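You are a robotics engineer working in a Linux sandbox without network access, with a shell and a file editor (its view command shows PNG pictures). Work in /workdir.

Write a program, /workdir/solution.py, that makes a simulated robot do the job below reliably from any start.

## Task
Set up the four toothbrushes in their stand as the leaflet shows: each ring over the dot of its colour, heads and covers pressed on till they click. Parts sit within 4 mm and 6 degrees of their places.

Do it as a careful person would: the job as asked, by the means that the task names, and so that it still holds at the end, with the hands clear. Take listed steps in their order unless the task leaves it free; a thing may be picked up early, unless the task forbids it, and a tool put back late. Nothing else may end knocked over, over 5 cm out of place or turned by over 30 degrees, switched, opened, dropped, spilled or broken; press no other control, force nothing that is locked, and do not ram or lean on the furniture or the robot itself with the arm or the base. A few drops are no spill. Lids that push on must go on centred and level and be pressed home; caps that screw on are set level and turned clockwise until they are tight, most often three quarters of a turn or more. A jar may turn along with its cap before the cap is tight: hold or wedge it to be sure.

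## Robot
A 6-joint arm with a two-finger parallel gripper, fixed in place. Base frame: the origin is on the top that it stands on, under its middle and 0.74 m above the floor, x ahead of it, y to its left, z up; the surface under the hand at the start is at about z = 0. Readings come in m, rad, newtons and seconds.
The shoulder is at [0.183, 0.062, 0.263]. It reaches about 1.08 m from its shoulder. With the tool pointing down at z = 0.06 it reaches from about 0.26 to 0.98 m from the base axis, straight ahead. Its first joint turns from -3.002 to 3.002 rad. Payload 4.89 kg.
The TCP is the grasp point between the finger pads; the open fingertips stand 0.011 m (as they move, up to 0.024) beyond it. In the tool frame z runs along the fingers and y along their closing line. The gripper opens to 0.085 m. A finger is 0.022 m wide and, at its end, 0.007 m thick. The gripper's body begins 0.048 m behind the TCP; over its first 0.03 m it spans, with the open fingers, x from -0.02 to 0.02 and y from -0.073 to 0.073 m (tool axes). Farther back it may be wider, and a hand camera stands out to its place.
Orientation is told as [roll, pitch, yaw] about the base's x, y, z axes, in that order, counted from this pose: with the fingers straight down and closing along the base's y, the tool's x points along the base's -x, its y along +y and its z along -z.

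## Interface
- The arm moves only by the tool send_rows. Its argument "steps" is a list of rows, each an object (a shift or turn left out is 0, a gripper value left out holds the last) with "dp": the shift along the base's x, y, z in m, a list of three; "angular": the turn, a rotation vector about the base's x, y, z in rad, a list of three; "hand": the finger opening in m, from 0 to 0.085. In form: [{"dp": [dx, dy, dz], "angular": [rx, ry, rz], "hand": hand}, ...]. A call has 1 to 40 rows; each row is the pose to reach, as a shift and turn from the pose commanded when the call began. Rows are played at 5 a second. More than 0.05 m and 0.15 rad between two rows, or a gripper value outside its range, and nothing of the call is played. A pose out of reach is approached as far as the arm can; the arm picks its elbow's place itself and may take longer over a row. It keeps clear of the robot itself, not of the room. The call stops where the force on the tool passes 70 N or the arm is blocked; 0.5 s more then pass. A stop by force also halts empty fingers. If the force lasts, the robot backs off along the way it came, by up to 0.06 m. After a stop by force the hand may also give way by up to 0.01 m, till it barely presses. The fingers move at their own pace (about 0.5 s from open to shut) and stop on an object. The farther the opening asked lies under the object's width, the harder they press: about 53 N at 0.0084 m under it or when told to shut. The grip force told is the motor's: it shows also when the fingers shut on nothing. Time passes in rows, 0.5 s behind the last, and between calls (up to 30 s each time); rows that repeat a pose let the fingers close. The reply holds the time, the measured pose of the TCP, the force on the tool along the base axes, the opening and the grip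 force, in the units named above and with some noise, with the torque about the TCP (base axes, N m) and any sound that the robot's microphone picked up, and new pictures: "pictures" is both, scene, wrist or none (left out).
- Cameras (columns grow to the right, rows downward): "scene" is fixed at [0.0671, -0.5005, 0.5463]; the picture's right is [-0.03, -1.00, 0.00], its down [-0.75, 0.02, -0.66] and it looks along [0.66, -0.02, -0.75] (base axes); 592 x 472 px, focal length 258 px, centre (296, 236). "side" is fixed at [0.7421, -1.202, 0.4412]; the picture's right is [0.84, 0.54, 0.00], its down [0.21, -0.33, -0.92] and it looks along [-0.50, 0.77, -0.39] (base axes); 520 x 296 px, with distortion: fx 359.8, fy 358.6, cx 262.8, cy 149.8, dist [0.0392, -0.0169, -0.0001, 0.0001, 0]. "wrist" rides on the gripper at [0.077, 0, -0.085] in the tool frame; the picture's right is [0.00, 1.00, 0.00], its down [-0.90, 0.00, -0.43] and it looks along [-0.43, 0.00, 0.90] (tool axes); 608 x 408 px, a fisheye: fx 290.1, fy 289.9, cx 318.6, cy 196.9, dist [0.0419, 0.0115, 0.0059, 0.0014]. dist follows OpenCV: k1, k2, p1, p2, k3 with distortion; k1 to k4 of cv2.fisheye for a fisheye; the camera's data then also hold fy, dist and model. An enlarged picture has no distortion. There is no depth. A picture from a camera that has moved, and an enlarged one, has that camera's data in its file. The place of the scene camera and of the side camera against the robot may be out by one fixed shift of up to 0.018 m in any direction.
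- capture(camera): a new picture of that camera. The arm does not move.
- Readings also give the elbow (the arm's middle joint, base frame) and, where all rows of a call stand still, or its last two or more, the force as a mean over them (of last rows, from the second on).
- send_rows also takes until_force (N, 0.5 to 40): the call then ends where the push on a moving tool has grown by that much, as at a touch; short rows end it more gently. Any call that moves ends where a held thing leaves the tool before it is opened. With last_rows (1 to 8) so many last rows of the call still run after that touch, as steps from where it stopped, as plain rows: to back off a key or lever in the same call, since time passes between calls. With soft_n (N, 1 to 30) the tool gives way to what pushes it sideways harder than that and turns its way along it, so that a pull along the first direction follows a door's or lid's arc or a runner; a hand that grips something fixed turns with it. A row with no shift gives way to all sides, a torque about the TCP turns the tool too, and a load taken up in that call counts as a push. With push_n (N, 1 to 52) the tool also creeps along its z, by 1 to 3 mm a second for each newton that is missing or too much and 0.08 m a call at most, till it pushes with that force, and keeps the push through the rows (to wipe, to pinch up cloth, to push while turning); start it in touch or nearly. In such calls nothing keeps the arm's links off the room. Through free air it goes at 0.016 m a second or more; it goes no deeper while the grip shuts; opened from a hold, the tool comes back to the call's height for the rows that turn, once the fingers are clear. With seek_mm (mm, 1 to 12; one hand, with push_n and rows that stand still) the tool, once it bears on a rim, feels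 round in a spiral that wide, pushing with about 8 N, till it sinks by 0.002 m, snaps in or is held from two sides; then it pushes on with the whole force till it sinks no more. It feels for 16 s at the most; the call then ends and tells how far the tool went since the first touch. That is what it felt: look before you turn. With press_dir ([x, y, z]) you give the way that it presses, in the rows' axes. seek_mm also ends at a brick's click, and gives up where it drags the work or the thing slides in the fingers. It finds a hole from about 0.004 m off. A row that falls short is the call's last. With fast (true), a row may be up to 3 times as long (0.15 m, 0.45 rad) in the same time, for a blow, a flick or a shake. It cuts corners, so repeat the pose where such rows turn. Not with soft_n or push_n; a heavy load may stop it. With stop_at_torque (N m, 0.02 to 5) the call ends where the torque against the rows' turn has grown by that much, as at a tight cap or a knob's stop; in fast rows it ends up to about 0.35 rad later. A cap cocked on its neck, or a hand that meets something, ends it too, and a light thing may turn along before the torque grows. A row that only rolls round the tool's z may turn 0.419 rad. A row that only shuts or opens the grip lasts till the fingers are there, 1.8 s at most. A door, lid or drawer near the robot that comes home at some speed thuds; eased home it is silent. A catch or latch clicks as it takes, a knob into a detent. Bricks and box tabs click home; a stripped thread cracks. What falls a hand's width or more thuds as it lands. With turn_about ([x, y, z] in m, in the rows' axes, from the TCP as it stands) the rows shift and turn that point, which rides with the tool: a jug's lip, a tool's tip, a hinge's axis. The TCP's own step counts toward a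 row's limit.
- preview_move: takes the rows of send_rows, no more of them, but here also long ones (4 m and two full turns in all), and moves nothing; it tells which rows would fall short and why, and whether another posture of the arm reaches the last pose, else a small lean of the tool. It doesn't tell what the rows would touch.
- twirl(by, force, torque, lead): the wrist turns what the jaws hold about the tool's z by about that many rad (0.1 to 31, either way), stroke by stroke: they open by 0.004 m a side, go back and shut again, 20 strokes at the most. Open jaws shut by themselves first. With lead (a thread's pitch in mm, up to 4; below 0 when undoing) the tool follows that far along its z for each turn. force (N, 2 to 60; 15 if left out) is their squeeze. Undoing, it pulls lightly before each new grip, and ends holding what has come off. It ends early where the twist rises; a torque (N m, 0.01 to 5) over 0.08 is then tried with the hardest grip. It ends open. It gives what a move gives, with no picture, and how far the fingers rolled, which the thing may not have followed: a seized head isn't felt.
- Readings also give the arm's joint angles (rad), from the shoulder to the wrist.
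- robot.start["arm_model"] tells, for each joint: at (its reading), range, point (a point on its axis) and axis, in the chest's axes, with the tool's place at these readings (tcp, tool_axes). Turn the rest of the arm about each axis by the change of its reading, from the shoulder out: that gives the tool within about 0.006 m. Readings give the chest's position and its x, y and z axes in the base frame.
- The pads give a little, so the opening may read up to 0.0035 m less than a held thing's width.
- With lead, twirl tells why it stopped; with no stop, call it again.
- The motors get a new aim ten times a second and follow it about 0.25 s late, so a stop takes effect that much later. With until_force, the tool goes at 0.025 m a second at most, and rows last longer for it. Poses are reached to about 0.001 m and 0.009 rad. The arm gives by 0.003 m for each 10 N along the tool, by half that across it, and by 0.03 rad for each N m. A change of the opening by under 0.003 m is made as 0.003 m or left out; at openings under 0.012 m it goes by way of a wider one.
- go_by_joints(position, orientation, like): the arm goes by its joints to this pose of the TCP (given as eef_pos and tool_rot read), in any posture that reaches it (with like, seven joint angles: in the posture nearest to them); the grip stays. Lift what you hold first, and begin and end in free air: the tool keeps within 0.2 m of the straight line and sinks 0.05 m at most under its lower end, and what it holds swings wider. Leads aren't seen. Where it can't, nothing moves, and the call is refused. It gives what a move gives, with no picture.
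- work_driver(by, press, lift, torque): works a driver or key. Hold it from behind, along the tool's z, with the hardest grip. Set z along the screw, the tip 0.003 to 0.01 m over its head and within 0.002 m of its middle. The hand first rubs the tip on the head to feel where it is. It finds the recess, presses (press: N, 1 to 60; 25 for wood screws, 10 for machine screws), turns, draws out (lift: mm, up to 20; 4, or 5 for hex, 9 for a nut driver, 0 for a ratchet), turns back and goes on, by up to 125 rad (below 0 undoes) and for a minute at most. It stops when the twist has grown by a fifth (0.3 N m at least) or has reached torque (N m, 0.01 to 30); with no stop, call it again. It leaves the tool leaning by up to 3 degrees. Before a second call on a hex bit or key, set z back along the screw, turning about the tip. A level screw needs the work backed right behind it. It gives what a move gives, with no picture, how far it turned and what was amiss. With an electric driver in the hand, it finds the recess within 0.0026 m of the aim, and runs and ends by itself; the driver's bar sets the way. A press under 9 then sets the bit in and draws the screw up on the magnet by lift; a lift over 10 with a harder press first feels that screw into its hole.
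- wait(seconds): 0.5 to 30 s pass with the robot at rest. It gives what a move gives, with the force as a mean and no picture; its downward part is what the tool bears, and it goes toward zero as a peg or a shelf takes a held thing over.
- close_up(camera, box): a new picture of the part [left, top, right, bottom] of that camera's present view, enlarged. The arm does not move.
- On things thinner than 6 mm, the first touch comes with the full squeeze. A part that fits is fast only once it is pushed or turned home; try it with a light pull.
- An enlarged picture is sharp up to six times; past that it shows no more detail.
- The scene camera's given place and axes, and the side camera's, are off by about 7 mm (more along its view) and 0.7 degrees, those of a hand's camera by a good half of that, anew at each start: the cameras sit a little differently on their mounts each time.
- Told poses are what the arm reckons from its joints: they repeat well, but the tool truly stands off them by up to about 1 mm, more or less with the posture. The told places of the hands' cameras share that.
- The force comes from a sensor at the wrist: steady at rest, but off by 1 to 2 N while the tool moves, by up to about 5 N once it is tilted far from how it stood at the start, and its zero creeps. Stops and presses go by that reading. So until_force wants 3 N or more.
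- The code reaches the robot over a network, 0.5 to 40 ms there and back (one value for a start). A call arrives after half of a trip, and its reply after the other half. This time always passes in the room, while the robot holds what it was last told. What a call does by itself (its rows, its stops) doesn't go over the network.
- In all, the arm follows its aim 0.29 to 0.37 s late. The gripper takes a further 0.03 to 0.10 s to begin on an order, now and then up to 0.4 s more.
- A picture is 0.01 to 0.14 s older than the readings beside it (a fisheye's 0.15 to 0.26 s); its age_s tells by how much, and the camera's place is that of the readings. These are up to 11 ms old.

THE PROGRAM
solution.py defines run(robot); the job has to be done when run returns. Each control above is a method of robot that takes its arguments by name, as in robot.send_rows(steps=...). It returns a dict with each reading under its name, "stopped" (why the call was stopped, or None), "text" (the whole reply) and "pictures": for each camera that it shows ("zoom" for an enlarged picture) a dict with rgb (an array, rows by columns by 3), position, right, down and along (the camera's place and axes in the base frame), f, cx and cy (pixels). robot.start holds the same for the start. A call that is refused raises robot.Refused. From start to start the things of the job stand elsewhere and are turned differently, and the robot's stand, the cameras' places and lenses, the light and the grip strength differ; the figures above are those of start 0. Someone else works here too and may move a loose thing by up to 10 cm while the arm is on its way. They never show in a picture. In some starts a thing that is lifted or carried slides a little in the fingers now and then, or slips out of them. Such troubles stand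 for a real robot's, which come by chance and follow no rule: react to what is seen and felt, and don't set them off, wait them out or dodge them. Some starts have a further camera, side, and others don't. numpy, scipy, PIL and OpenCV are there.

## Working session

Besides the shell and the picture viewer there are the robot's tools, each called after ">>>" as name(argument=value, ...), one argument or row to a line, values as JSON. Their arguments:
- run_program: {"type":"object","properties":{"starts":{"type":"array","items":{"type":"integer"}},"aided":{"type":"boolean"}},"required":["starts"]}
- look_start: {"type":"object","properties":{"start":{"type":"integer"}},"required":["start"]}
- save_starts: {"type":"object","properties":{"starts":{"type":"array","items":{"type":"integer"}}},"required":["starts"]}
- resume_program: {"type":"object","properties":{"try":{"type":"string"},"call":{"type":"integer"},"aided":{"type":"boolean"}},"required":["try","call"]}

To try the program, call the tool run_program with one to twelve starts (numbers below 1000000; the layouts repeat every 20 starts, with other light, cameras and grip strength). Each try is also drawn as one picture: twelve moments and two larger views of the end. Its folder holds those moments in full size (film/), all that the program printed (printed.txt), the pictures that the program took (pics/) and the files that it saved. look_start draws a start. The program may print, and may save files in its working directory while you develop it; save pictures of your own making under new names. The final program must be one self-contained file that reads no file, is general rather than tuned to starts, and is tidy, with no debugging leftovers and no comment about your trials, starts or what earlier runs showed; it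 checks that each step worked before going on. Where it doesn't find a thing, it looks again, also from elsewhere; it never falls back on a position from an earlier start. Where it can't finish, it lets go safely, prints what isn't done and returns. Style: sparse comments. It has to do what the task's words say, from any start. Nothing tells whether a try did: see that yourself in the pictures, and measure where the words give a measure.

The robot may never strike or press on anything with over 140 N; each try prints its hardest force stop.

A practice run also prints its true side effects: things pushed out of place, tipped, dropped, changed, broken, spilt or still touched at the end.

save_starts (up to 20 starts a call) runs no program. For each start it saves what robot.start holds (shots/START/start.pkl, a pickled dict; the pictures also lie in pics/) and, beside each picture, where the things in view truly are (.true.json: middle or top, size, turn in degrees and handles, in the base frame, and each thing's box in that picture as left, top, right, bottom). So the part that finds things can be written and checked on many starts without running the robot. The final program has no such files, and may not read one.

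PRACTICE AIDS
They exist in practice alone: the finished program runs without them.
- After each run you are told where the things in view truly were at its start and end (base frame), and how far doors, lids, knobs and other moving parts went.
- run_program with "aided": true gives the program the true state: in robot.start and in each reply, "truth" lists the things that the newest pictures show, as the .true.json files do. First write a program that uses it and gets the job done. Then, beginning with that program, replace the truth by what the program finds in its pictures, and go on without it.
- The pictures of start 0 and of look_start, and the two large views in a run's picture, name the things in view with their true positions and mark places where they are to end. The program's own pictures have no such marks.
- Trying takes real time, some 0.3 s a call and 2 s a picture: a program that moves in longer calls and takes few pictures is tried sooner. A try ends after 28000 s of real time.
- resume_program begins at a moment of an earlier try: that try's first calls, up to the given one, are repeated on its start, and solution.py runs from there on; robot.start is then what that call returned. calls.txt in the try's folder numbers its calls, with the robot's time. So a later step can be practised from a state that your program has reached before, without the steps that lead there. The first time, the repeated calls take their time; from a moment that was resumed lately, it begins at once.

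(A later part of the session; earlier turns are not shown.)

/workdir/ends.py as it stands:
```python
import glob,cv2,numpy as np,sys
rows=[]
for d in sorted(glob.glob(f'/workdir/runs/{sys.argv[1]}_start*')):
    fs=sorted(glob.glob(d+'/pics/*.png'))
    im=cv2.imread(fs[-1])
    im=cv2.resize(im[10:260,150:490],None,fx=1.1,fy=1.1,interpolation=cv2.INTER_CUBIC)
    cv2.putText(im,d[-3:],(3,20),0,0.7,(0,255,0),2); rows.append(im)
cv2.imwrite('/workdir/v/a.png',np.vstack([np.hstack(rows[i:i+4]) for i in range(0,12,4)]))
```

View /workdir/v/a.png

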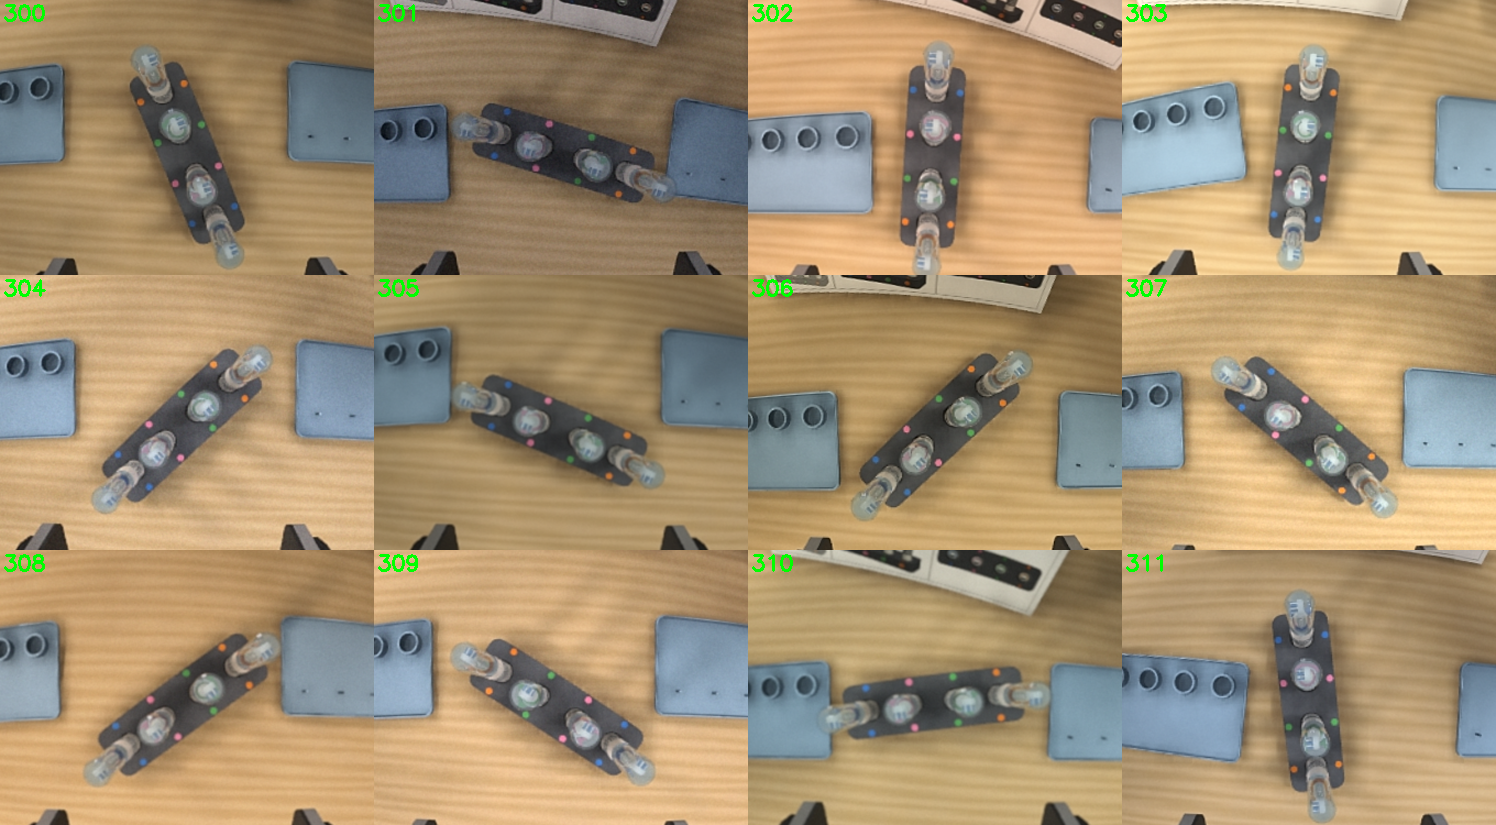

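>>> run_program(
  starts=[312,313,314,315,316,317,318,319,335,342,353,366],
)

```text
start 312: the program ran to its end; ended at 551 s after 360 calls; force stops 0; side effects: none; picture: runs/059_start312/film.png
truly, at the start (base frame, m): toothbrush stand middle [0.302, -0.565, 0.018], turned 177.0 degrees; toothbrush handle middle [0.247, -0.88, 0.078], turned 90.0 degrees; blue marker ring middle [0.373, -0.705, 0.004], turned 138.0 degrees; toothbrush handle middle [0.247, -0.82, 0.078], turned 90.0 degrees; pink marker ring middle [0.323, -0.88, 0.008], turned 90.0 degrees; toothbrush handle middle [0.247, -0.76, 0.078], turned 90.0 degrees; green marker ring middle [0.323, -0.7, 0.008], turned 90.0 degrees; toothbrush handle middle [0.247, -0.7, 0.078], turned 90.0 degrees; orange marker ring middle [0.407, -0.748, 0.004], turned 169.0 degrees; sonic brush head middle [0.334, -0.308, 0.037], turned 94.0 degrees; travel cover middle [0.257, -0.314, 0.047], turned 94.0 degrees; sonic brush head middle [0.329, -0.248, 0.037], turned 94.0 degrees; travel cover middle [0.253, -0.254, 0.047], turned 94.0 degrees; sonic brush head middle [0.325, -0.188, 0.037], turned 94.0 degrees; travel cover middle [0.249, -0.194, 0.047], turned 94.0 degrees; sonic brush head middle [0.321, -0.129, 0.037], turned 94.0 degrees
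truly, at the end (base frame, m): toothbrush stand middle [0.302, -0.565, 0.018], turned 177.0 degrees; toothbrush handle middle [0.272, -0.563, 0.082], turned 177.0 degrees; blue marker ring middle [0.392, -0.57, 0.13], turned -106.0 degrees; toothbrush handle middle [0.332, -0.568, 0.082], turned 177.0 degrees; pink marker ring middle [0.332, -0.568, 0.13], turned -99.0 degrees; toothbrush handle middle [0.212, -0.561, 0.082], turned 176.0 degrees; green marker ring middle [0.272, -0.564, 0.13], turned 167.0 degrees; toothbrush handle middle [0.392, -0.57, 0.082], turned 176.0 degrees; orange marker ring middle [0.211, -0.561, 0.13], turned -63.0 degrees; sonic brush head middle [0.392, -0.569, 0.168], turned 177.0 degrees; travel cover middle [0.392, -0.57, 0.163], turned 96.0 degrees; sonic brush head middle [0.212, -0.56, 0.168], turned 177.0 degrees; travel cover middle [0.212, -0.561, 0.163], turned 166.0 degrees; sonic brush head middle [0.332, -0.567, 0.168], turned 177.0 degrees; travel cover middle [0.332, -0.568, 0.163], turned 147.0 degrees; sonic brush head middle [0.272, -0.563, 0.168], turned 177.0 degrees

start 313: the program ran to its end; ended at 687 s after 415 calls; force stops 0; side effects: none; picture: runs/059_start313/film.png
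truly, at the start (base frame, m): toothbrush stand middle [0.353, -0.544, 0.018], turned 61.0 degrees; toothbrush handle middle [0.247, -0.93, 0.078], turned 90.0 degrees; blue marker ring middle [0.301, -0.837, 0.008], turned 124.0 degrees; toothbrush handle middle [0.247, -0.87, 0.078], turned 90.0 degrees; pink marker ring middle [0.323, -0.93, 0.008], turned 90.0 degrees; toothbrush handle middle [0.247, -0.81, 0.078], turned 90.0 degrees; green marker ring middle [0.323, -0.75, 0.008], turned 90.0 degrees; toothbrush handle middle [0.247, -0.75, 0.078], turned 90.0 degrees; orange marker ring middle [0.404, -0.768, 0.004], turned -126.0 degrees; sonic brush head middle [0.335, -0.355, 0.037], turned 95.0 degrees; travel cover middle [0.259, -0.362, 0.047], turned 95.0 degrees; sonic brush head middle [0.33, -0.295, 0.037], turned 95.0 degrees; travel cover middle [0.253, -0.302, 0.047], turned 95.0 degrees; sonic brush head middle [0.324, -0.235, 0.037], turned 95.0 degrees; travel cover middle [0.248, -0.242, 0.047], turned 95.0 degrees; sonic brush head middle [0.319, -0.176, 0.037], turned 95.0 degrees
truly, at the end (base frame, m): toothbrush stand middle [0.353, -0.544, 0.018], turned 61.0 degrees; toothbrush handle middle [0.31, -0.624, 0.082], turned 60.0 degrees; blue marker ring middle [0.31, -0.624, 0.13], turned 136.0 degrees; toothbrush handle middle [0.338, -0.571, 0.082], turned 60.0 degrees; pink marker ring middle [0.338, -0.571, 0.13], turned 147.0 degrees; toothbrush handle middle [0.367, -0.519, 0.082], turned 60.0 degrees; green marker ring middle [0.367, -0.518, 0.13], turned 122.0 degrees; toothbrush handle middle [0.397, -0.466, 0.082], turned 61.0 degrees; orange marker ring middle [0.397, -0.466, 0.13], turned -140.0 degrees; sonic brush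 head middle [0.397, -0.466, 0.168], turned 61.0 degrees; travel cover middle [0.397, -0.466, 0.163], turned 51.0 degrees; sonic brush head middle [0.368, -0.519, 0.168], turned 61.0 degrees; travel cover middle [0.367, -0.519, 0.163], turned 61.0 degrees; sonic brush head middle [0.339, -0.571, 0.168], turned 60.0 degrees; travel cover middle [0.338, -0.571, 0.163], turned 61.0 degrees; sonic brush head middle [0.31, -0.624, 0.168], turned 61.0 degrees

start 314: the program ran to its end; ended at 559 s after 364 calls; force stops 0; side effects: none; picture: runs/059_start314/film.png
truly, at the start (base frame, m): toothbrush stand middle [0.398, -0.538, 0.018], turned 124.0 degrees; toothbrush handle middle [0.297, -0.93, 0.078], turned 90.0 degrees; blue marker ring middle [0.456, -0.835, 0.004], turned -123.0 degrees; toothbrush handle middle [0.297, -0.87, 0.078], turned 90.0 degrees; pink marker ring middle [0.373, -0.93, 0.008], turned 90.0 degrees; toothbrush handle middle [0.297, -0.81, 0.078], turned 90.0 degrees; green marker ring middle [0.373, -0.75, 0.008], turned 90.0 degrees; toothbrush handle middle [0.297, -0.75, 0.078], turned 90.0 degrees; orange marker ring middle [0.389, -0.792, 0.008], turned 148.0 degrees; sonic brush head middle [0.374, -0.35, 0.037], turned 90.0 degrees; travel cover middle [0.297, -0.35, 0.047], turned 90.0 degrees; sonic brush head middle [0.374, -0.29, 0.037], turned 90.0 degrees; travel cover middle [0.297, -0.29, 0.047], turned 90.0 degrees; sonic brush head middle [0.374, -0.23, 0.037], turned 90.0 degrees; travel cover middle [0.297, -0.23, 0.047], turned 90.0 degrees; sonic brush head middle [0.374, -0.17, 0.037], turned 90.0 degrees
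truly, at the end (base frame, m): toothbrush stand middle [0.398, -0.538, 0.018], turned 124.0 degrees; toothbrush handle middle [0.449, -0.613, 0.082], turned 123.0 degrees; blue marker ring middle [0.449, -0.614, 0.13], turned -131.0 degrees; toothbrush handle middle [0.416, -0.563, 0.082], turned 125.0 degrees; pink marker ring middle [0.416, -0.563, 0.13], turned 144.0 degrees; toothbrush handle middle [0.381, -0.513, 0.082], turned 124.0 degrees; green marker ring middle [0.38, -0.513, 0.13], turned 55.0 degrees; toothbrush handle middle [0.347, -0.463, 0.082], turned 124.0 degrees; orange marker ring middle [0.347, -0.464, 0.13], turned 102.0 degrees; sonic brush head middle [0.347, -0.463, 0.168], turned 123.0 degrees; travel cover middle [0.347, -0.463, 0.163], turned 112.0 degrees; sonic brush head middle [0.381, -0.512, 0.168], turned 123.0 degrees; travel cover middle [0.381, -0.513, 0.163], turned 32.0 degrees; sonic brush head middle [0.416, -0.562, 0.168], turned 125.0 degrees; travel cover middle [0.416, -0.563, 0.163], turned 120.0 degrees; sonic brush head middle [0.45, -0.613, 0.168], turned 124.0 degrees

start 315: the program ran to its end; ended at 659 s after 385 calls; force stops 0; side effects: none; picture: runs/059_start315/film.png
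truly, at the start (base frame, m): toothbrush stand middle [0.345, -0.506, 0.018], turned -20.0 degrees; toothbrush handle middle [0.227, -0.842, 0.078], turned 77.0 degrees; blue marker ring middle [0.352, -0.743, 0.008], turned 51.0 degrees; toothbrush handle middle [0.241, -0.783, 0.078], turned 77.0 degrees; pink marker ring middle [0.301, -0.858, 0.008], turned 77.0 degrees; toothbrush handle middle [0.254, -0.725, 0.078], turned 77.0 degrees; green marker ring middle [0.341, -0.683, 0.008], turned 77.0 degrees; toothbrush handle middle [0.267, -0.666, 0.078], turned 77.0 degrees; orange marker ring middle [0.359, -0.824, 0.004], turned -17.0 degrees; sonic brush head middle [0.319, -0.305, 0.037], turned 85.0 degrees; travel cover middle [0.242, -0.298, 0.047], turned 85.0 degrees; sonic brush head middle [0.324, -0.245, 0.037], turned 85.0 degrees; travel cover middle [0.247, -0.238, 0.047], turned 85.0 degrees; sonic brush head middle [0.329, -0.185, 0.037], turned 85.0 degrees; travel cover middle [0.253, -0.178, 0.047], turned 85.0 degrees; sonic brush head middle [0.335, -0.125, 0.037], turned 85.0 degrees
truly, at the end (base frame, m): toothbrush stand middle [0.345, -0.506, 0.018], turned -20.0 degrees; toothbrush handle middle [0.373, -0.516, 0.082], turned -21.0 degrees; blue marker ring middle [0.261, -0.474, 0.13], turned -34.0 degrees; toothbrush handle middle [0.429, -0.537, 0.082], turned -20.0 degrees; pink marker ring middle [0.317, -0.495, 0.13], turned -93.0 degrees; toothbrush handle middle [0.318, -0.495, 0.082], turned -20.0 degrees; green marker ring middle [0.373, -0.516, 0.13], turned -3.0 degrees; toothbrush handle middle [0.261, -0.474, 0.082], turned -20.0 degrees; orange marker ring middle [0.43, -0.537, 0.13], turned -60.0 degrees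; sonic brush head middle [0.261, -0.474, 0.168], turned -21.0 degrees; travel cover middle [0.261, -0.474, 0.163], turned -101.0 degrees; sonic brush head middle [0.317, -0.496, 0.168], turned -21.0 degrees; travel cover middle [0.318, -0.495, 0.163], turned -110.0 degrees; sonic brush head middle [0.429, -0.538, 0.168], turned -19.0 degrees; travel cover middle [0.429, -0.537, 0.163], turned -100.0 degrees; sonic brush head middle [0.373, -0.516, 0.168], turned -19.0 degrees

start 316: the program ran to its end; ended at 661 s after 372 calls; force stops 0; side effects: none; picture: runs/059_start316/film.png
truly, at the start (base frame, m): toothbrush stand middle [0.335, -0.499, 0.018], turned -58.0 degrees; toothbrush handle middle [0.302, -0.885, 0.078], turned 92.0 degrees; blue marker ring middle [0.426, -0.806, 0.004], turned -82.0 degrees; toothbrush handle middle [0.299, -0.825, 0.078], turned 92.0 degrees; pink marker ring middle [0.377, -0.882, 0.008], turned 92.0 degrees; toothbrush handle middle [0.296, -0.765, 0.078], turned 92.0 degrees; green marker ring middle [0.37, -0.702, 0.008], turned 92.0 degrees; toothbrush handle middle [0.294, -0.705, 0.078], turned 92.0 degrees; orange marker ring middle [0.453, -0.765, 0.004], turned 176.0 degrees; sonic brush head middle [0.374, -0.3, 0.037], turned 90.0 degrees; travel cover middle [0.297, -0.3, 0.047], turned 90.0 degrees; sonic brush head middle [0.374, -0.24, 0.037], turned 90.0 degrees; travel cover middle [0.297, -0.24, 0.047], turned 90.0 degrees; sonic brush head middle [0.374, -0.18, 0.037], turned 90.0 degrees; travel cover middle [0.297, -0.18, 0.047], turned 90.0 degrees; sonic brush head middle [0.374, -0.12, 0.037], turned 90.0 degrees
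truly, at the end (base frame, m): toothbrush stand middle [0.335, -0.499, 0.018], turned -58.0 degrees; toothbrush handle middle [0.383, -0.576, 0.082], turned -59.0 degrees; blue marker ring middle [0.288, -0.422, 0.13], turned 170.0 degrees; toothbrush handle middle [0.351, -0.523, 0.082], turned -58.0 degrees; pink marker ring middle [0.32, -0.474, 0.13], turned -56.0 degrees; toothbrush handle middle [0.32, -0.473, 0.082], turned -56.0 degrees; green marker ring middle [0.351, -0.524, 0.13], turned -16.0 degrees; toothbrush handle middle [0.288, -0.422, 0.082], turned -58.0 degrees; orange marker ring middle [0.383, -0.575, 0.13], turned 88.0 degrees; sonic brush head middle [0.287, -0.423, 0.168], turned -58.0 degrees; travel cover middle [0.288, -0.422, 0.163], turned -138.0 degrees; sonic brush head middle [0.32, -0.474, 0.168], turned -58.0 degrees; travel cover middle [0.32, -0.473, 0.163], turned -58.0 degrees; sonic brush head middle [0.351, -0.524, 0.168], turned -58.0 degrees; travel cover middle [0.351, -0.523, 0.163], turned -28.0 degrees; sonic brush head middle [0.383, -0.576, 0.168], turned -58.0 degrees

start 317: the program ran to its end; ended at 704 s after 431 calls; force stops 0; side effects: none; picture: runs/059_start317/film.png
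truly, at the start (base frame, m): toothbrush stand middle [0.342, -0.512, 0.018], turned 144.0 degrees; toothbrush handle middle [0.295, -0.864, 0.078], turned 89.0 degrees; blue marker ring middle [0.439, -0.827, 0.004], turned 9.0 degrees; toothbrush handle middle [0.296, -0.804, 0.078], turned 89.0 degrees; pink marker ring middle [0.371, -0.865, 0.008], turned 89.0 degrees; toothbrush handle middle [0.297, -0.744, 0.078], turned 89.0 degrees; green marker ring middle [0.374, -0.685, 0.008], turned 89.0 degrees; toothbrush handle middle [0.298, -0.684, 0.078], turned 89.0 degrees; orange marker ring middle [0.392, -0.811, 0.008], turned -70.0 degrees; sonic brush head middle [0.374, -0.3, 0.037], turned 90.0 degrees; travel cover middle [0.297, -0.3, 0.047], turned 90.0 degrees; sonic brush head middle [0.374, -0.24, 0.037], turned 90.0 degrees; travel cover middle [0.297, -0.24, 0.047], turned 90.0 degrees; sonic brush head middle [0.374, -0.18, 0.037], turned 90.0 degrees; travel cover middle [0.297, -0.18, 0.047], turned 90.0 degrees; sonic brush head middle [0.374, -0.12, 0.037], turned 90.0 degrees
truly, at the end (base frame, m): toothbrush stand middle [0.342, -0.512, 0.018], turned 144.0 degrees; toothbrush handle middle [0.413, -0.565, 0.082], turned 145.0 degrees; blue marker ring middle [0.413, -0.565, 0.13], turned 61.0 degrees; toothbrush handle middle [0.365, -0.53, 0.082], turned 144.0 degrees; pink marker ring middle [0.365, -0.53, 0.13], turned 123.0 degrees; toothbrush handle middle [0.318, -0.494, 0.082], turned 145.0 degrees; green marker ring middle [0.317, -0.494, 0.13], turned 140.0 degrees; toothbrush handle middle [0.27, -0.459, 0.082], turned 143.0 degrees; orange marker ring middle [0.269, -0.459, 0.13], turned -85.0 degrees; sonic brush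 head middle [0.27, -0.458, 0.168], turned 144.0 degrees; travel cover middle [0.27, -0.459, 0.163], turned 63.0 degrees; sonic brush head middle [0.318, -0.493, 0.168], turned 143.0 degrees; travel cover middle [0.318, -0.494, 0.163], turned 143.0 degrees; sonic brush head middle [0.366, -0.529, 0.168], turned 144.0 degrees; travel cover middle [0.365, -0.53, 0.163], turned 53.0 degrees; sonic brush head middle [0.414, -0.565, 0.168], turned 143.0 degrees

start 318: the program ran to its end; ended at 574 s after 368 calls; force stops 0; side effects: none; picture: runs/059_start318/film.png
truly, at the start (base frame, m): toothbrush stand middle [0.335, -0.543, 0.018], turned 9.0 degrees; toothbrush handle middle [0.297, -0.83, 0.078], turned 90.0 degrees; blue marker ring middle [0.357, -0.684, 0.008], turned -16.0 degrees; toothbrush handle middle [0.297, -0.77, 0.078], turned 90.0 degrees; pink marker ring middle [0.373, -0.83, 0.008], turned 90.0 degrees; toothbrush handle middle [0.297, -0.71, 0.078], turned 90.0 degrees; green marker ring middle [0.373, -0.65, 0.008], turned 90.0 degrees; toothbrush handle middle [0.297, -0.65, 0.078], turned 90.0 degrees; orange marker ring middle [0.464, -0.726, 0.004], turned 68.0 degrees; sonic brush head middle [0.374, -0.25, 0.037], turned 90.0 degrees; travel cover middle [0.297, -0.25, 0.047], turned 90.0 degrees; sonic brush head middle [0.374, -0.19, 0.037], turned 90.0 degrees; travel cover middle [0.297, -0.19, 0.047], turned 90.0 degrees; sonic brush head middle [0.374, -0.13, 0.037], turned 90.0 degrees; travel cover middle [0.297, -0.13, 0.047], turned 90.0 degrees; sonic brush head middle [0.374, -0.07, 0.037], turned 90.0 degrees
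truly, at the end (base frame, m): toothbrush stand middle [0.335, -0.543, 0.018], turned 9.0 degrees; toothbrush handle middle [0.305, -0.548, 0.082], turned 8.0 degrees; blue marker ring middle [0.246, -0.557, 0.13], turned -147.0 degrees; toothbrush handle middle [0.364, -0.539, 0.082], turned 8.0 degrees; pink marker ring middle [0.305, -0.547, 0.13], turned -63.0 degrees; toothbrush handle middle [0.246, -0.557, 0.082], turned 7.0 degrees; green marker ring middle [0.363, -0.539, 0.13], turned 49.0 degrees; toothbrush handle middle [0.423, -0.531, 0.082], turned 9.0 degrees; orange marker ring middle [0.423, -0.531, 0.13], turned -63.0 degrees; sonic brush head middle [0.423, -0.531, 0.168], turned 8.0 degrees; travel cover middle [0.423, -0.531, 0.163], turned -4.0 degrees; sonic brush head middle [0.246, -0.557, 0.168], turned 8.0 degrees; travel cover middle [0.246, -0.557, 0.163], turned -2.0 degrees; sonic brush head middle [0.364, -0.54, 0.168], turned 9.0 degrees; travel cover middle [0.364, -0.539, 0.163], turned -19.0 degrees; sonic brush head middle [0.305, -0.548, 0.168], turned 8.0 degrees

start 319: the program ran to its end; ended at 567 s after 363 calls; force stops 0; side effects: none; picture: runs/059_start319/film.png
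truly, at the start (base frame, m): toothbrush stand middle [0.402, -0.5, 0.018], turned -177.0 degrees; toothbrush handle middle [0.297, -0.88, 0.078], turned 90.0 degrees; blue marker ring middle [0.339, -0.831, 0.008], turned 64.0 degrees; toothbrush handle middle [0.297, -0.82, 0.078], turned 90.0 degrees; pink marker ring middle [0.373, -0.88, 0.008], turned 90.0 degrees; toothbrush handle middle [0.297, -0.76, 0.078], turned 90.0 degrees; green marker ring middle [0.373, -0.7, 0.008], turned 90.0 degrees; toothbrush handle middle [0.297, -0.7, 0.078], turned 90.0 degrees; orange marker ring middle [0.336, -0.708, 0.008], turned -124.0 degrees; sonic brush head middle [0.369, -0.302, 0.037], turned 85.0 degrees; travel cover middle [0.293, -0.295, 0.047], turned 85.0 degrees; sonic brush head middle [0.375, -0.242, 0.037], turned 85.0 degrees; travel cover middle [0.299, -0.235, 0.047], turned 85.0 degrees; sonic brush head middle [0.381, -0.182, 0.037], turned 85.0 degrees; travel cover middle [0.305, -0.175, 0.047], turned 85.0 degrees; sonic brush head middle [0.387, -0.123, 0.037], turned 85.0 degrees
truly, at the end (base frame, m): toothbrush stand middle [0.402, -0.5, 0.018], turned -177.0 degrees; toothbrush handle middle [0.312, -0.505, 0.082], turned -176.0 degrees; blue marker ring middle [0.492, -0.496, 0.13], turned 148.0 degrees; toothbrush handle middle [0.373, -0.502, 0.082], turned -176.0 degrees; pink marker ring middle [0.431, -0.498, 0.13], turned 171.0 degrees; toothbrush handle middle [0.432, -0.497, 0.082], turned -178.0 degrees; green marker ring middle [0.373, -0.502, 0.13], turned 103.0 degrees; toothbrush handle middle [0.492, -0.495, 0.082], turned -176.0 degrees; orange marker ring middle [0.313, -0.505, 0.13], turned -100.0 degrees;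 sonic brush head middle [0.492, -0.495, 0.168], turned -177.0 degrees; travel cover middle [0.492, -0.495, 0.163], turned 173.0 degrees; sonic brush head middle [0.432, -0.497, 0.168], turned -176.0 degrees; travel cover middle [0.432, -0.497, 0.163], turned -177.0 degrees; sonic brush head middle [0.373, -0.501, 0.168], turned -177.0 degrees; travel cover middle [0.373, -0.502, 0.163], turned 93.0 degrees; sonic brush head middle [0.312, -0.504, 0.168], turned -176.0 degrees

start 335: the program ran to its end; ended at 642 s after 383 calls; force stops 0; side effects: none; picture: runs/059_start335/film.png
truly, at the start (base frame, m): toothbrush stand middle [0.345, -0.506, 0.018], turned -20.0 degrees; toothbrush handle middle [0.227, -0.842, 0.078], turned 77.0 degrees; blue marker ring middle [0.352, -0.743, 0.008], turned 51.0 degrees; toothbrush handle middle [0.241, -0.783, 0.078], turned 77.0 degrees; pink marker ring middle [0.301, -0.858, 0.008], turned 77.0 degrees; toothbrush handle middle [0.254, -0.725, 0.078], turned 77.0 degrees; green marker ring middle [0.341, -0.683, 0.008], turned 77.0 degrees; toothbrush handle middle [0.267, -0.666, 0.078], turned 77.0 degrees; orange marker ring middle [0.359, -0.824, 0.004], turned -17.0 degrees; sonic brush head middle [0.319, -0.305, 0.037], turned 85.0 degrees; travel cover middle [0.242, -0.298, 0.047], turned 85.0 degrees; sonic brush head middle [0.324, -0.245, 0.037], turned 85.0 degrees; travel cover middle [0.247, -0.238, 0.047], turned 85.0 degrees; sonic brush head middle [0.329, -0.185, 0.037], turned 85.0 degrees; travel cover middle [0.253, -0.178, 0.047], turned 85.0 degrees; sonic brush head middle [0.335, -0.125, 0.037], turned 85.0 degrees
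truly, at the end (base frame, m): toothbrush stand middle [0.345, -0.506, 0.018], turned -20.0 degrees; toothbrush handle middle [0.373, -0.517, 0.082], turned -21.0 degrees; blue marker ring middle [0.261, -0.475, 0.13], turned -98.0 degrees; toothbrush handle middle [0.43, -0.537, 0.082], turned -21.0 degrees; pink marker ring middle [0.317, -0.495, 0.13], turned -53.0 degrees; toothbrush handle middle [0.317, -0.494, 0.082], turned -21.0 degrees; green marker ring middle [0.373, -0.517, 0.13], turned -94.0 degrees; toothbrush handle middle [0.261, -0.475, 0.082], turned -21.0 degrees; orange marker ring middle [0.43, -0.538, 0.13], turned -86.0 degrees; sonic brush head middle [0.261, -0.476, 0.168], turned -21.0 degrees; travel cover middle [0.261, -0.475, 0.163], turned -100.0 degrees; sonic brush head middle [0.317, -0.495, 0.168], turned -21.0 degrees; travel cover middle [0.317, -0.494, 0.163], turned -111.0 degrees; sonic brush head middle [0.43, -0.538, 0.168], turned -20.0 degrees; travel cover middle [0.43, -0.538, 0.163], turned -99.0 degrees; sonic brush head middle [0.373, -0.518, 0.168], turned -19.0 degrees

start 342: the program ran to its end; ended at 1859 s after 782 calls; force stops 0; side effects: none; picture: runs/059_start342/film.png
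truly, at the start (base frame, m): toothbrush stand middle [0.328, -0.578, 0.018], turned -4.0 degrees; toothbrush handle middle [0.297, -0.88, 0.078], turned 90.0 degrees; blue marker ring middle [0.393, -0.742, 0.008], turned 119.0 degrees; toothbrush handle middle [0.297, -0.82, 0.078], turned 90.0 degrees; pink marker ring middle [0.373, -0.88, 0.008], turned 90.0 degrees; toothbrush handle middle [0.297, -0.76, 0.078], turned 90.0 degrees; green marker ring middle [0.373, -0.7, 0.008], turned 90.0 degrees; toothbrush handle middle [0.297, -0.7, 0.078], turned 90.0 degrees; orange marker ring middle [0.373, -0.82, 0.008], turned 90.0 degrees; sonic brush head middle [0.374, -0.3, 0.037], turned 90.0 degrees; travel cover middle [0.297, -0.3, 0.047], turned 90.0 degrees; sonic brush head middle [0.374, -0.24, 0.037], turned 90.0 degrees; travel cover middle [0.297, -0.24, 0.047], turned 90.0 degrees; sonic brush head middle [0.374, -0.18, 0.037], turned 90.0 degrees; travel cover middle [0.297, -0.18, 0.047], turned 90.0 degrees; sonic brush head middle [0.374, -0.12, 0.037], turned 90.0 degrees
truly, at the end (base frame, m): toothbrush stand middle [0.328, -0.578, 0.018], turned -4.0 degrees; toothbrush handle middle [0.358, -0.58, 0.082], turned -4.0 degrees; blue marker ring middle [0.238, -0.572, 0.13], turned 54.0 degrees; toothbrush handle middle [0.298, -0.575, 0.082], turned -5.0 degrees; pink marker ring middle [0.298, -0.576, 0.13], turned -60.0 degrees; toothbrush handle middle [0.418, -0.583, 0.082], turned -5.0 degrees; green marker ring middle [0.358, -0.58, 0.13], turned -24.0 degrees; toothbrush handle middle [0.238, -0.572, 0.082], turned -4.0 degrees; orange marker ring middle [0.418, -0.584, 0.13], turned -16.0 degrees; sonic brush head middle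 [0.238, -0.572, 0.168], turned -4.0 degrees; travel cover middle [0.238, -0.572, 0.163], turned -55.0 degrees; sonic brush head middle [0.417, -0.584, 0.168], turned -6.0 degrees; travel cover middle [0.418, -0.583, 0.163], turned -19.0 degrees; sonic brush head middle [0.292, -0.553, 0.043], turned -100.0 degrees; travel cover middle [0.358, -0.58, 0.163], turned -95.0 degrees; sonic brush head middle [0.358, -0.58, 0.168], turned -4.0 degrees
The head of the pink brush is not done: there is no way to take hold of it.
The cover of the pink brush is not done: it was not put on.

start 353: the program ran to its end; ended at 529 s after 349 calls; force stops 0; side effects: none; picture: runs/059_start353/film.png
truly, at the start (base frame, m): toothbrush stand middle [0.353, -0.544, 0.018], turned 61.0 degrees; toothbrush handle middle [0.247, -0.93, 0.078], turned 90.0 degrees; blue marker ring middle [0.301, -0.837, 0.008], turned 124.0 degrees; toothbrush handle middle [0.247, -0.87, 0.078], turned 90.0 degrees; pink marker ring middle [0.323, -0.93, 0.008], turned 90.0 degrees; toothbrush handle middle [0.247, -0.81, 0.078], turned 90.0 degrees; green marker ring middle [0.323, -0.75, 0.008], turned 90.0 degrees; toothbrush handle middle [0.247, -0.75, 0.078], turned 90.0 degrees; orange marker ring middle [0.404, -0.768, 0.004], turned -126.0 degrees; sonic brush head middle [0.335, -0.355, 0.037], turned 95.0 degrees; travel cover middle [0.259, -0.362, 0.047], turned 95.0 degrees; sonic brush head middle [0.33, -0.295, 0.037], turned 95.0 degrees; travel cover middle [0.253, -0.302, 0.047], turned 95.0 degrees; sonic brush head middle [0.324, -0.235, 0.037], turned 95.0 degrees; travel cover middle [0.248, -0.242, 0.047], turned 95.0 degrees; sonic brush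 head middle [0.319, -0.176, 0.037], turned 95.0 degrees
truly, at the end (base frame, m): toothbrush stand middle [0.353, -0.544, 0.018], turned 61.0 degrees; toothbrush handle middle [0.309, -0.624, 0.082], turned 60.0 degrees; blue marker ring middle [0.308, -0.623, 0.13], turned 106.0 degrees; toothbrush handle middle [0.338, -0.571, 0.082], turned 61.0 degrees; pink marker ring middle [0.338, -0.571, 0.13], turned -167.0 degrees; toothbrush handle middle [0.367, -0.519, 0.082], turned 61.0 degrees; green marker ring middle [0.367, -0.519, 0.13], turned -12.0 degrees; toothbrush handle middle [0.397, -0.466, 0.082], turned 61.0 degrees; orange marker ring middle [0.396, -0.466, 0.13], turned -172.0 degrees; sonic brush head middle [0.397, -0.466, 0.168], turned 60.0 degrees; travel cover middle [0.397, -0.466, 0.163], turned 51.0 degrees; sonic brush head middle [0.367, -0.519, 0.168], turned 61.0 degrees; travel cover middle [0.367, -0.519, 0.163], turned 61.0 degrees; sonic brush head middle [0.338, -0.572, 0.168], turned 61.0 degrees; travel cover middle [0.338, -0.571, 0.163], turned 61.0 degrees; sonic brush head middle [0.309, -0.624, 0.168], turned 61.0 degrees

start 366: the program ran to its end; ended at 547 s after 370 calls; force stops 0; side effects: none; picture: runs/059_start366/film.png
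truly, at the start (base frame, m): toothbrush stand middle [0.322, -0.565, 0.018], turned 133.0 degrees; toothbrush handle middle [0.297, -0.93, 0.078], turned 90.0 degrees; blue marker ring middle [0.355, -0.801, 0.008], turned 137.0 degrees; toothbrush handle middle [0.297, -0.87, 0.078], turned 90.0 degrees; pink marker ring middle [0.373, -0.93, 0.008], turned 90.0 degrees; toothbrush handle middle [0.297, -0.81, 0.078], turned 90.0 degrees; green marker ring middle [0.373, -0.75, 0.008], turned 90.0 degrees; toothbrush handle middle [0.297, -0.75, 0.078], turned 90.0 degrees; orange marker ring middle [0.451, -0.833, 0.004], turned -3.0 degrees; sonic brush head middle [0.374, -0.35, 0.037], turned 90.0 degrees; travel cover middle [0.297, -0.35, 0.047], turned 90.0 degrees; sonic brush head middle [0.374, -0.29, 0.037], turned 90.0 degrees; travel cover middle [0.297, -0.29, 0.047], turned 90.0 degrees; sonic brush head middle [0.374, -0.23, 0.037], turned 90.0 degrees; travel cover middle [0.297, -0.23, 0.047], turned 90.0 degrees; sonic brush head middle [0.374, -0.17, 0.037], turned 90.0 degrees
truly, at the end (base frame, m): toothbrush stand middle [0.322, -0.565, 0.018], turned 133.0 degrees; toothbrush handle middle [0.384, -0.63, 0.082], turned 132.0 degrees; blue marker ring middle [0.384, -0.631, 0.13], turned 169.0 degrees; toothbrush handle middle [0.343, -0.588, 0.082], turned 132.0 degrees; pink marker ring middle [0.343, -0.587, 0.13], turned 122.0 degrees; toothbrush handle middle [0.302, -0.544, 0.082], turned 132.0 degrees; green marker ring middle [0.302, -0.544, 0.13], turned -155.0 degrees; toothbrush handle middle [0.26, -0.5, 0.082], turned 133.0 degrees; orange marker ring middle [0.26, -0.5, 0.13], turned 90.0 degrees; sonic brush head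 middle [0.261, -0.5, 0.168], turned 133.0 degrees; travel cover middle [0.26, -0.5, 0.163], turned 122.0 degrees; sonic brush head middle [0.303, -0.544, 0.168], turned 133.0 degrees; travel cover middle [0.302, -0.544, 0.163], turned 133.0 degrees; sonic brush head middle [0.343, -0.587, 0.168], turned 133.0 degrees; travel cover middle [0.343, -0.588, 0.163], turned 133.0 degrees; sonic brush head middle [0.385, -0.63, 0.168], turned 133.0 degrees
```

```bash
cd /workdir; md5sum solution.py solution_v7_plain.py; grep -c capture runs/059_start*/calls.txt | tr '\n' ' '; echo; cat runs/059_start*/printed.txt; ls runs/059_start342/pics | wc -l; head -5 runs/059_start342/calls.txt | cut -c1-250; cat pv.py; python3 ends.py 059
```

```text
3f66389e34153d57d52ba5757a335eeb  solution.py
3f66389e34153d57d52ba5757a335eeb  solution_v7_plain.py
runs/059_start312/calls.txt:4 runs/059_start313/calls.txt:10 runs/059_start314/calls.txt:4 runs/059_start315/calls.txt:4 runs/059_start316/calls.txt:4 runs/059_start317/calls.txt:10 runs/059_start318/calls.txt:4 runs/059_start319/calls.txt:4 runs/059_start335/calls.txt:4 runs/059_start342/calls.txt:45 runs/059_start353/calls.txt:4 runs/059_start366/calls.txt:4 
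The head of the pink brush is not done: there is no way to take hold of it.
The cover of the pink brush is not done: it was not put on.
422
1 4.3 s send_rows
2 4.4 s capture
3 7.4 s send_rows
4 7.4 s close_up
5 12.2 s send_rows
import sys,glob,cv2,numpy as np
rows=[]
for a in sys.argv[1:]:
    run,ids=a.split(':'); ims=[]
    for i in ids.split(','):
        f=glob.glob(f'/workdir/runs/{run}/pics/{int(i):03d}_*.png')[0]; im=cv2.resize(cv2.imread(f),(300,300),interpolation=cv2.INTER_AREA)
        cv2.putText(im,f'{run[-3:]} {i}',(3,18),0,0.6,(0,255,0),2); ims.append(im)
    rows.append(np.hstack(ims))
w=max(r.shape[1] for r in rows)
cv2.imwrite('/workdir/v/a.png',np.vstack([np.pad(r,((0,0),(0,w-r.shape[1]),(0,0))) for r in rows]))
```

View /workdir/v/a.png

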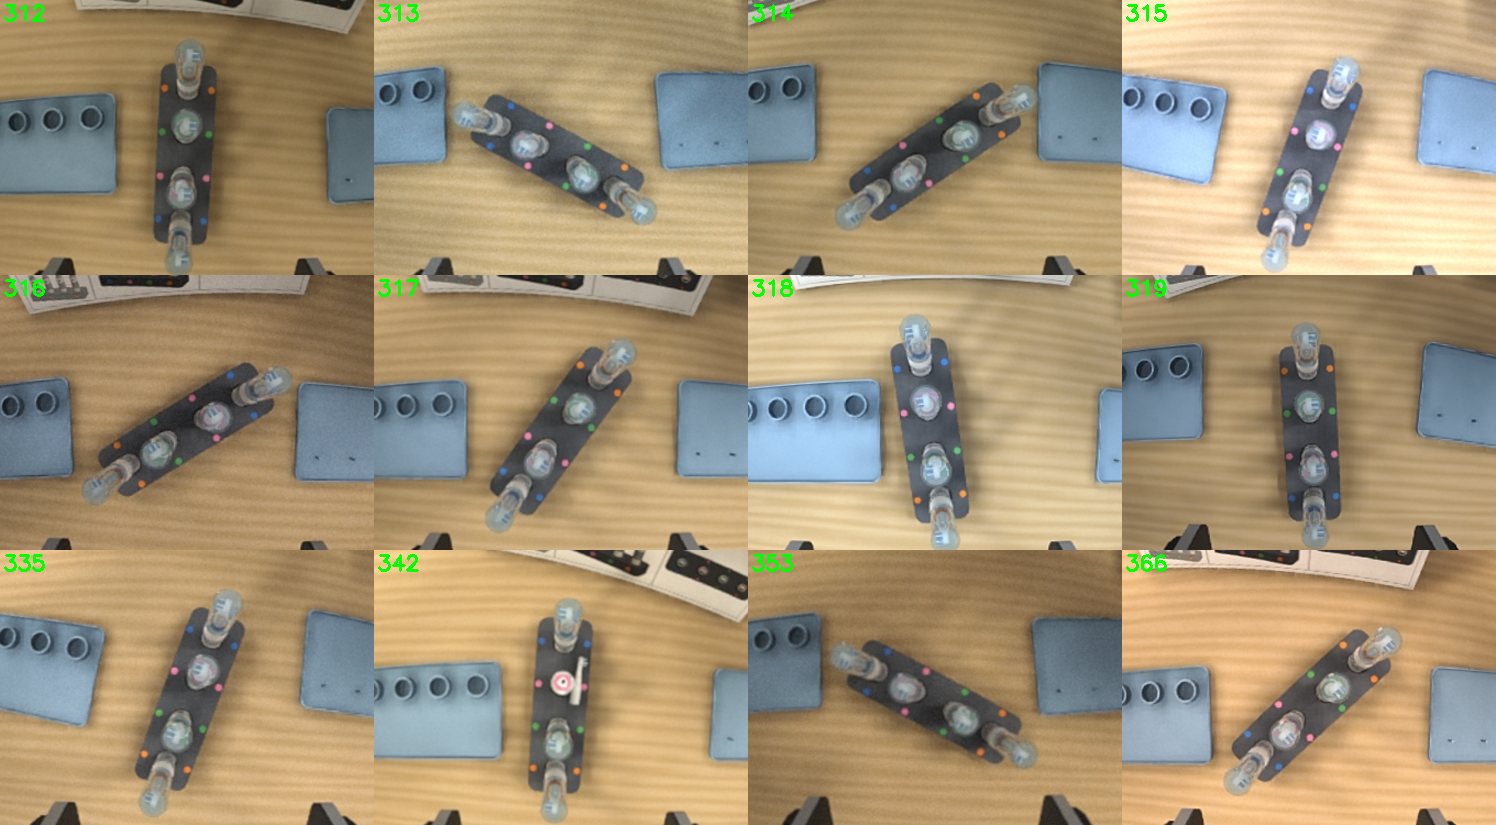

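```bash
cd /workdir && grep -n capture runs/059_start342/calls.txt | head -12 | tr '\n' ';'; echo; ls runs/059_start342/pics | grep png | sed -n 40,75p | tr '\n' ' '; awk '$4!="send_rows"{n++; if(n>40 && n<75) printf "%d:%s:%s ", n,$1,$4}' runs/059_start342/calls.txt
```

```text
2:2 4.4 s capture;15:15 35.2 s capture;18:18 40.4 s capture;268:268 478.8 s capture;270:270 481.9 s capture;272:272 486.8 s capture;284:284 519.1 s capture;316:316 626.8 s capture;318:318 629.8 s capture;320:320 634.5 s capture;338:338 685.3 s capture;340:340 688.4 s capture;
162_zoom.png 165_zoom.png 173_zoom.png 183_zoom.png 184_zoom.png 188_zoom.png 196_zoom.png 203_zoom.png 204_zoom.png 207_zoom.png 214_zoom.png 219_zoom.png 230_zoom.png 231_zoom.png 233_zoom.png 240_zoom.png 245_zoom.png 255_zoom.png 256_zoom.png 258_zoom.png 264_zoom.png 267_zoom.png 269_zoom.png 271_zoom.png 276_zoom.png 278_zoom.png 292_zoom.png 299_zoom.png 302_zoom.png 303_zoom.png 305_zoom.png 308_wrist.png 310_wrist.png 312_wrist.png 317_zoom.png 321_zoom.png 41:153:close_up 42:156:close_up 43:163:close_up 44:170:close_up 45:171:close_up 46:174:close_up 47:180:close_up 48:185:close_up 49:195:close_up 50:196:close_up 51:198:close_up 52:204:close_up 53:209:close_up 54:218:close_up 55:219:close_up 56:221:close_up 57:227:close_up 58:229:close_up 59:231:close_up 60:233:close_up 61:238:close_up 62:240:close_up 63:253:close_up 64:260:close_up 65:262:close_up 66:263:close_up 67:265:close_up 68:268:capture 69:270:capture 70:272:capture 71:276:close_up 72:280:close_up 73:282:close_up 74:284:capture 
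```

```bash
cd /workdir && python3 pv.py 059_start342:255,256,258,264,267 059_start342:269,271,276,278,292 059_start342:299,302,303,305,308; sed -n 236,285p runs/059_start342/calls.txt | tr '\n' ';'
```

```text
236 430.0 s send_rows;237 431.9 s send_rows;238 431.9 s close_up;239 436.1 s send_rows;240 436.2 s close_up;241 440.1 s send_rows;242 441.1 s send_rows;243 442.1 s send_rows;244 443.2 s send_rows;245 444.2 s send_rows;246 445.0 s send_rows;247 446.1 s send_rows;248 447.1 s send_rows;249 448.1 s send_rows;250 449.2 s send_rows;251 450.2 s send_rows;252 451.4 s send_rows;253 451.5 s close_up;254 455.4 s send_rows;255 456.4 s send_rows;256 457.5 s send_rows;257 458.5 s send_rows;258 459.9 s send_rows;259 461.6 s send_rows;260 461.6 s close_up;261 464.9 s send_rows;262 464.9 s close_up;263 465.1 s close_up;264 469.7 s send_rows;265 469.7 s close_up;266 476.6 s send_rows;267 478.8 s send_rows;268 478.8 s capture;269 481.8 s send_rows;270 481.9 s capture;271 486.7 s send_rows;272 486.8 s capture;273 492.7 s send_rows;274 495.9 s send_rows;275 497.6 s send_rows;276 497.7 s close_up;277 498.7 s send_rows;278 503.6 s send_rows;279 507.8 s send_rows;280 507.9 s close_up;281 513.5 s send_rows;282 513.5 s close_up;283 519.1 s send_rows;284 519.1 s capture;285 522.0 s send_rows;
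```

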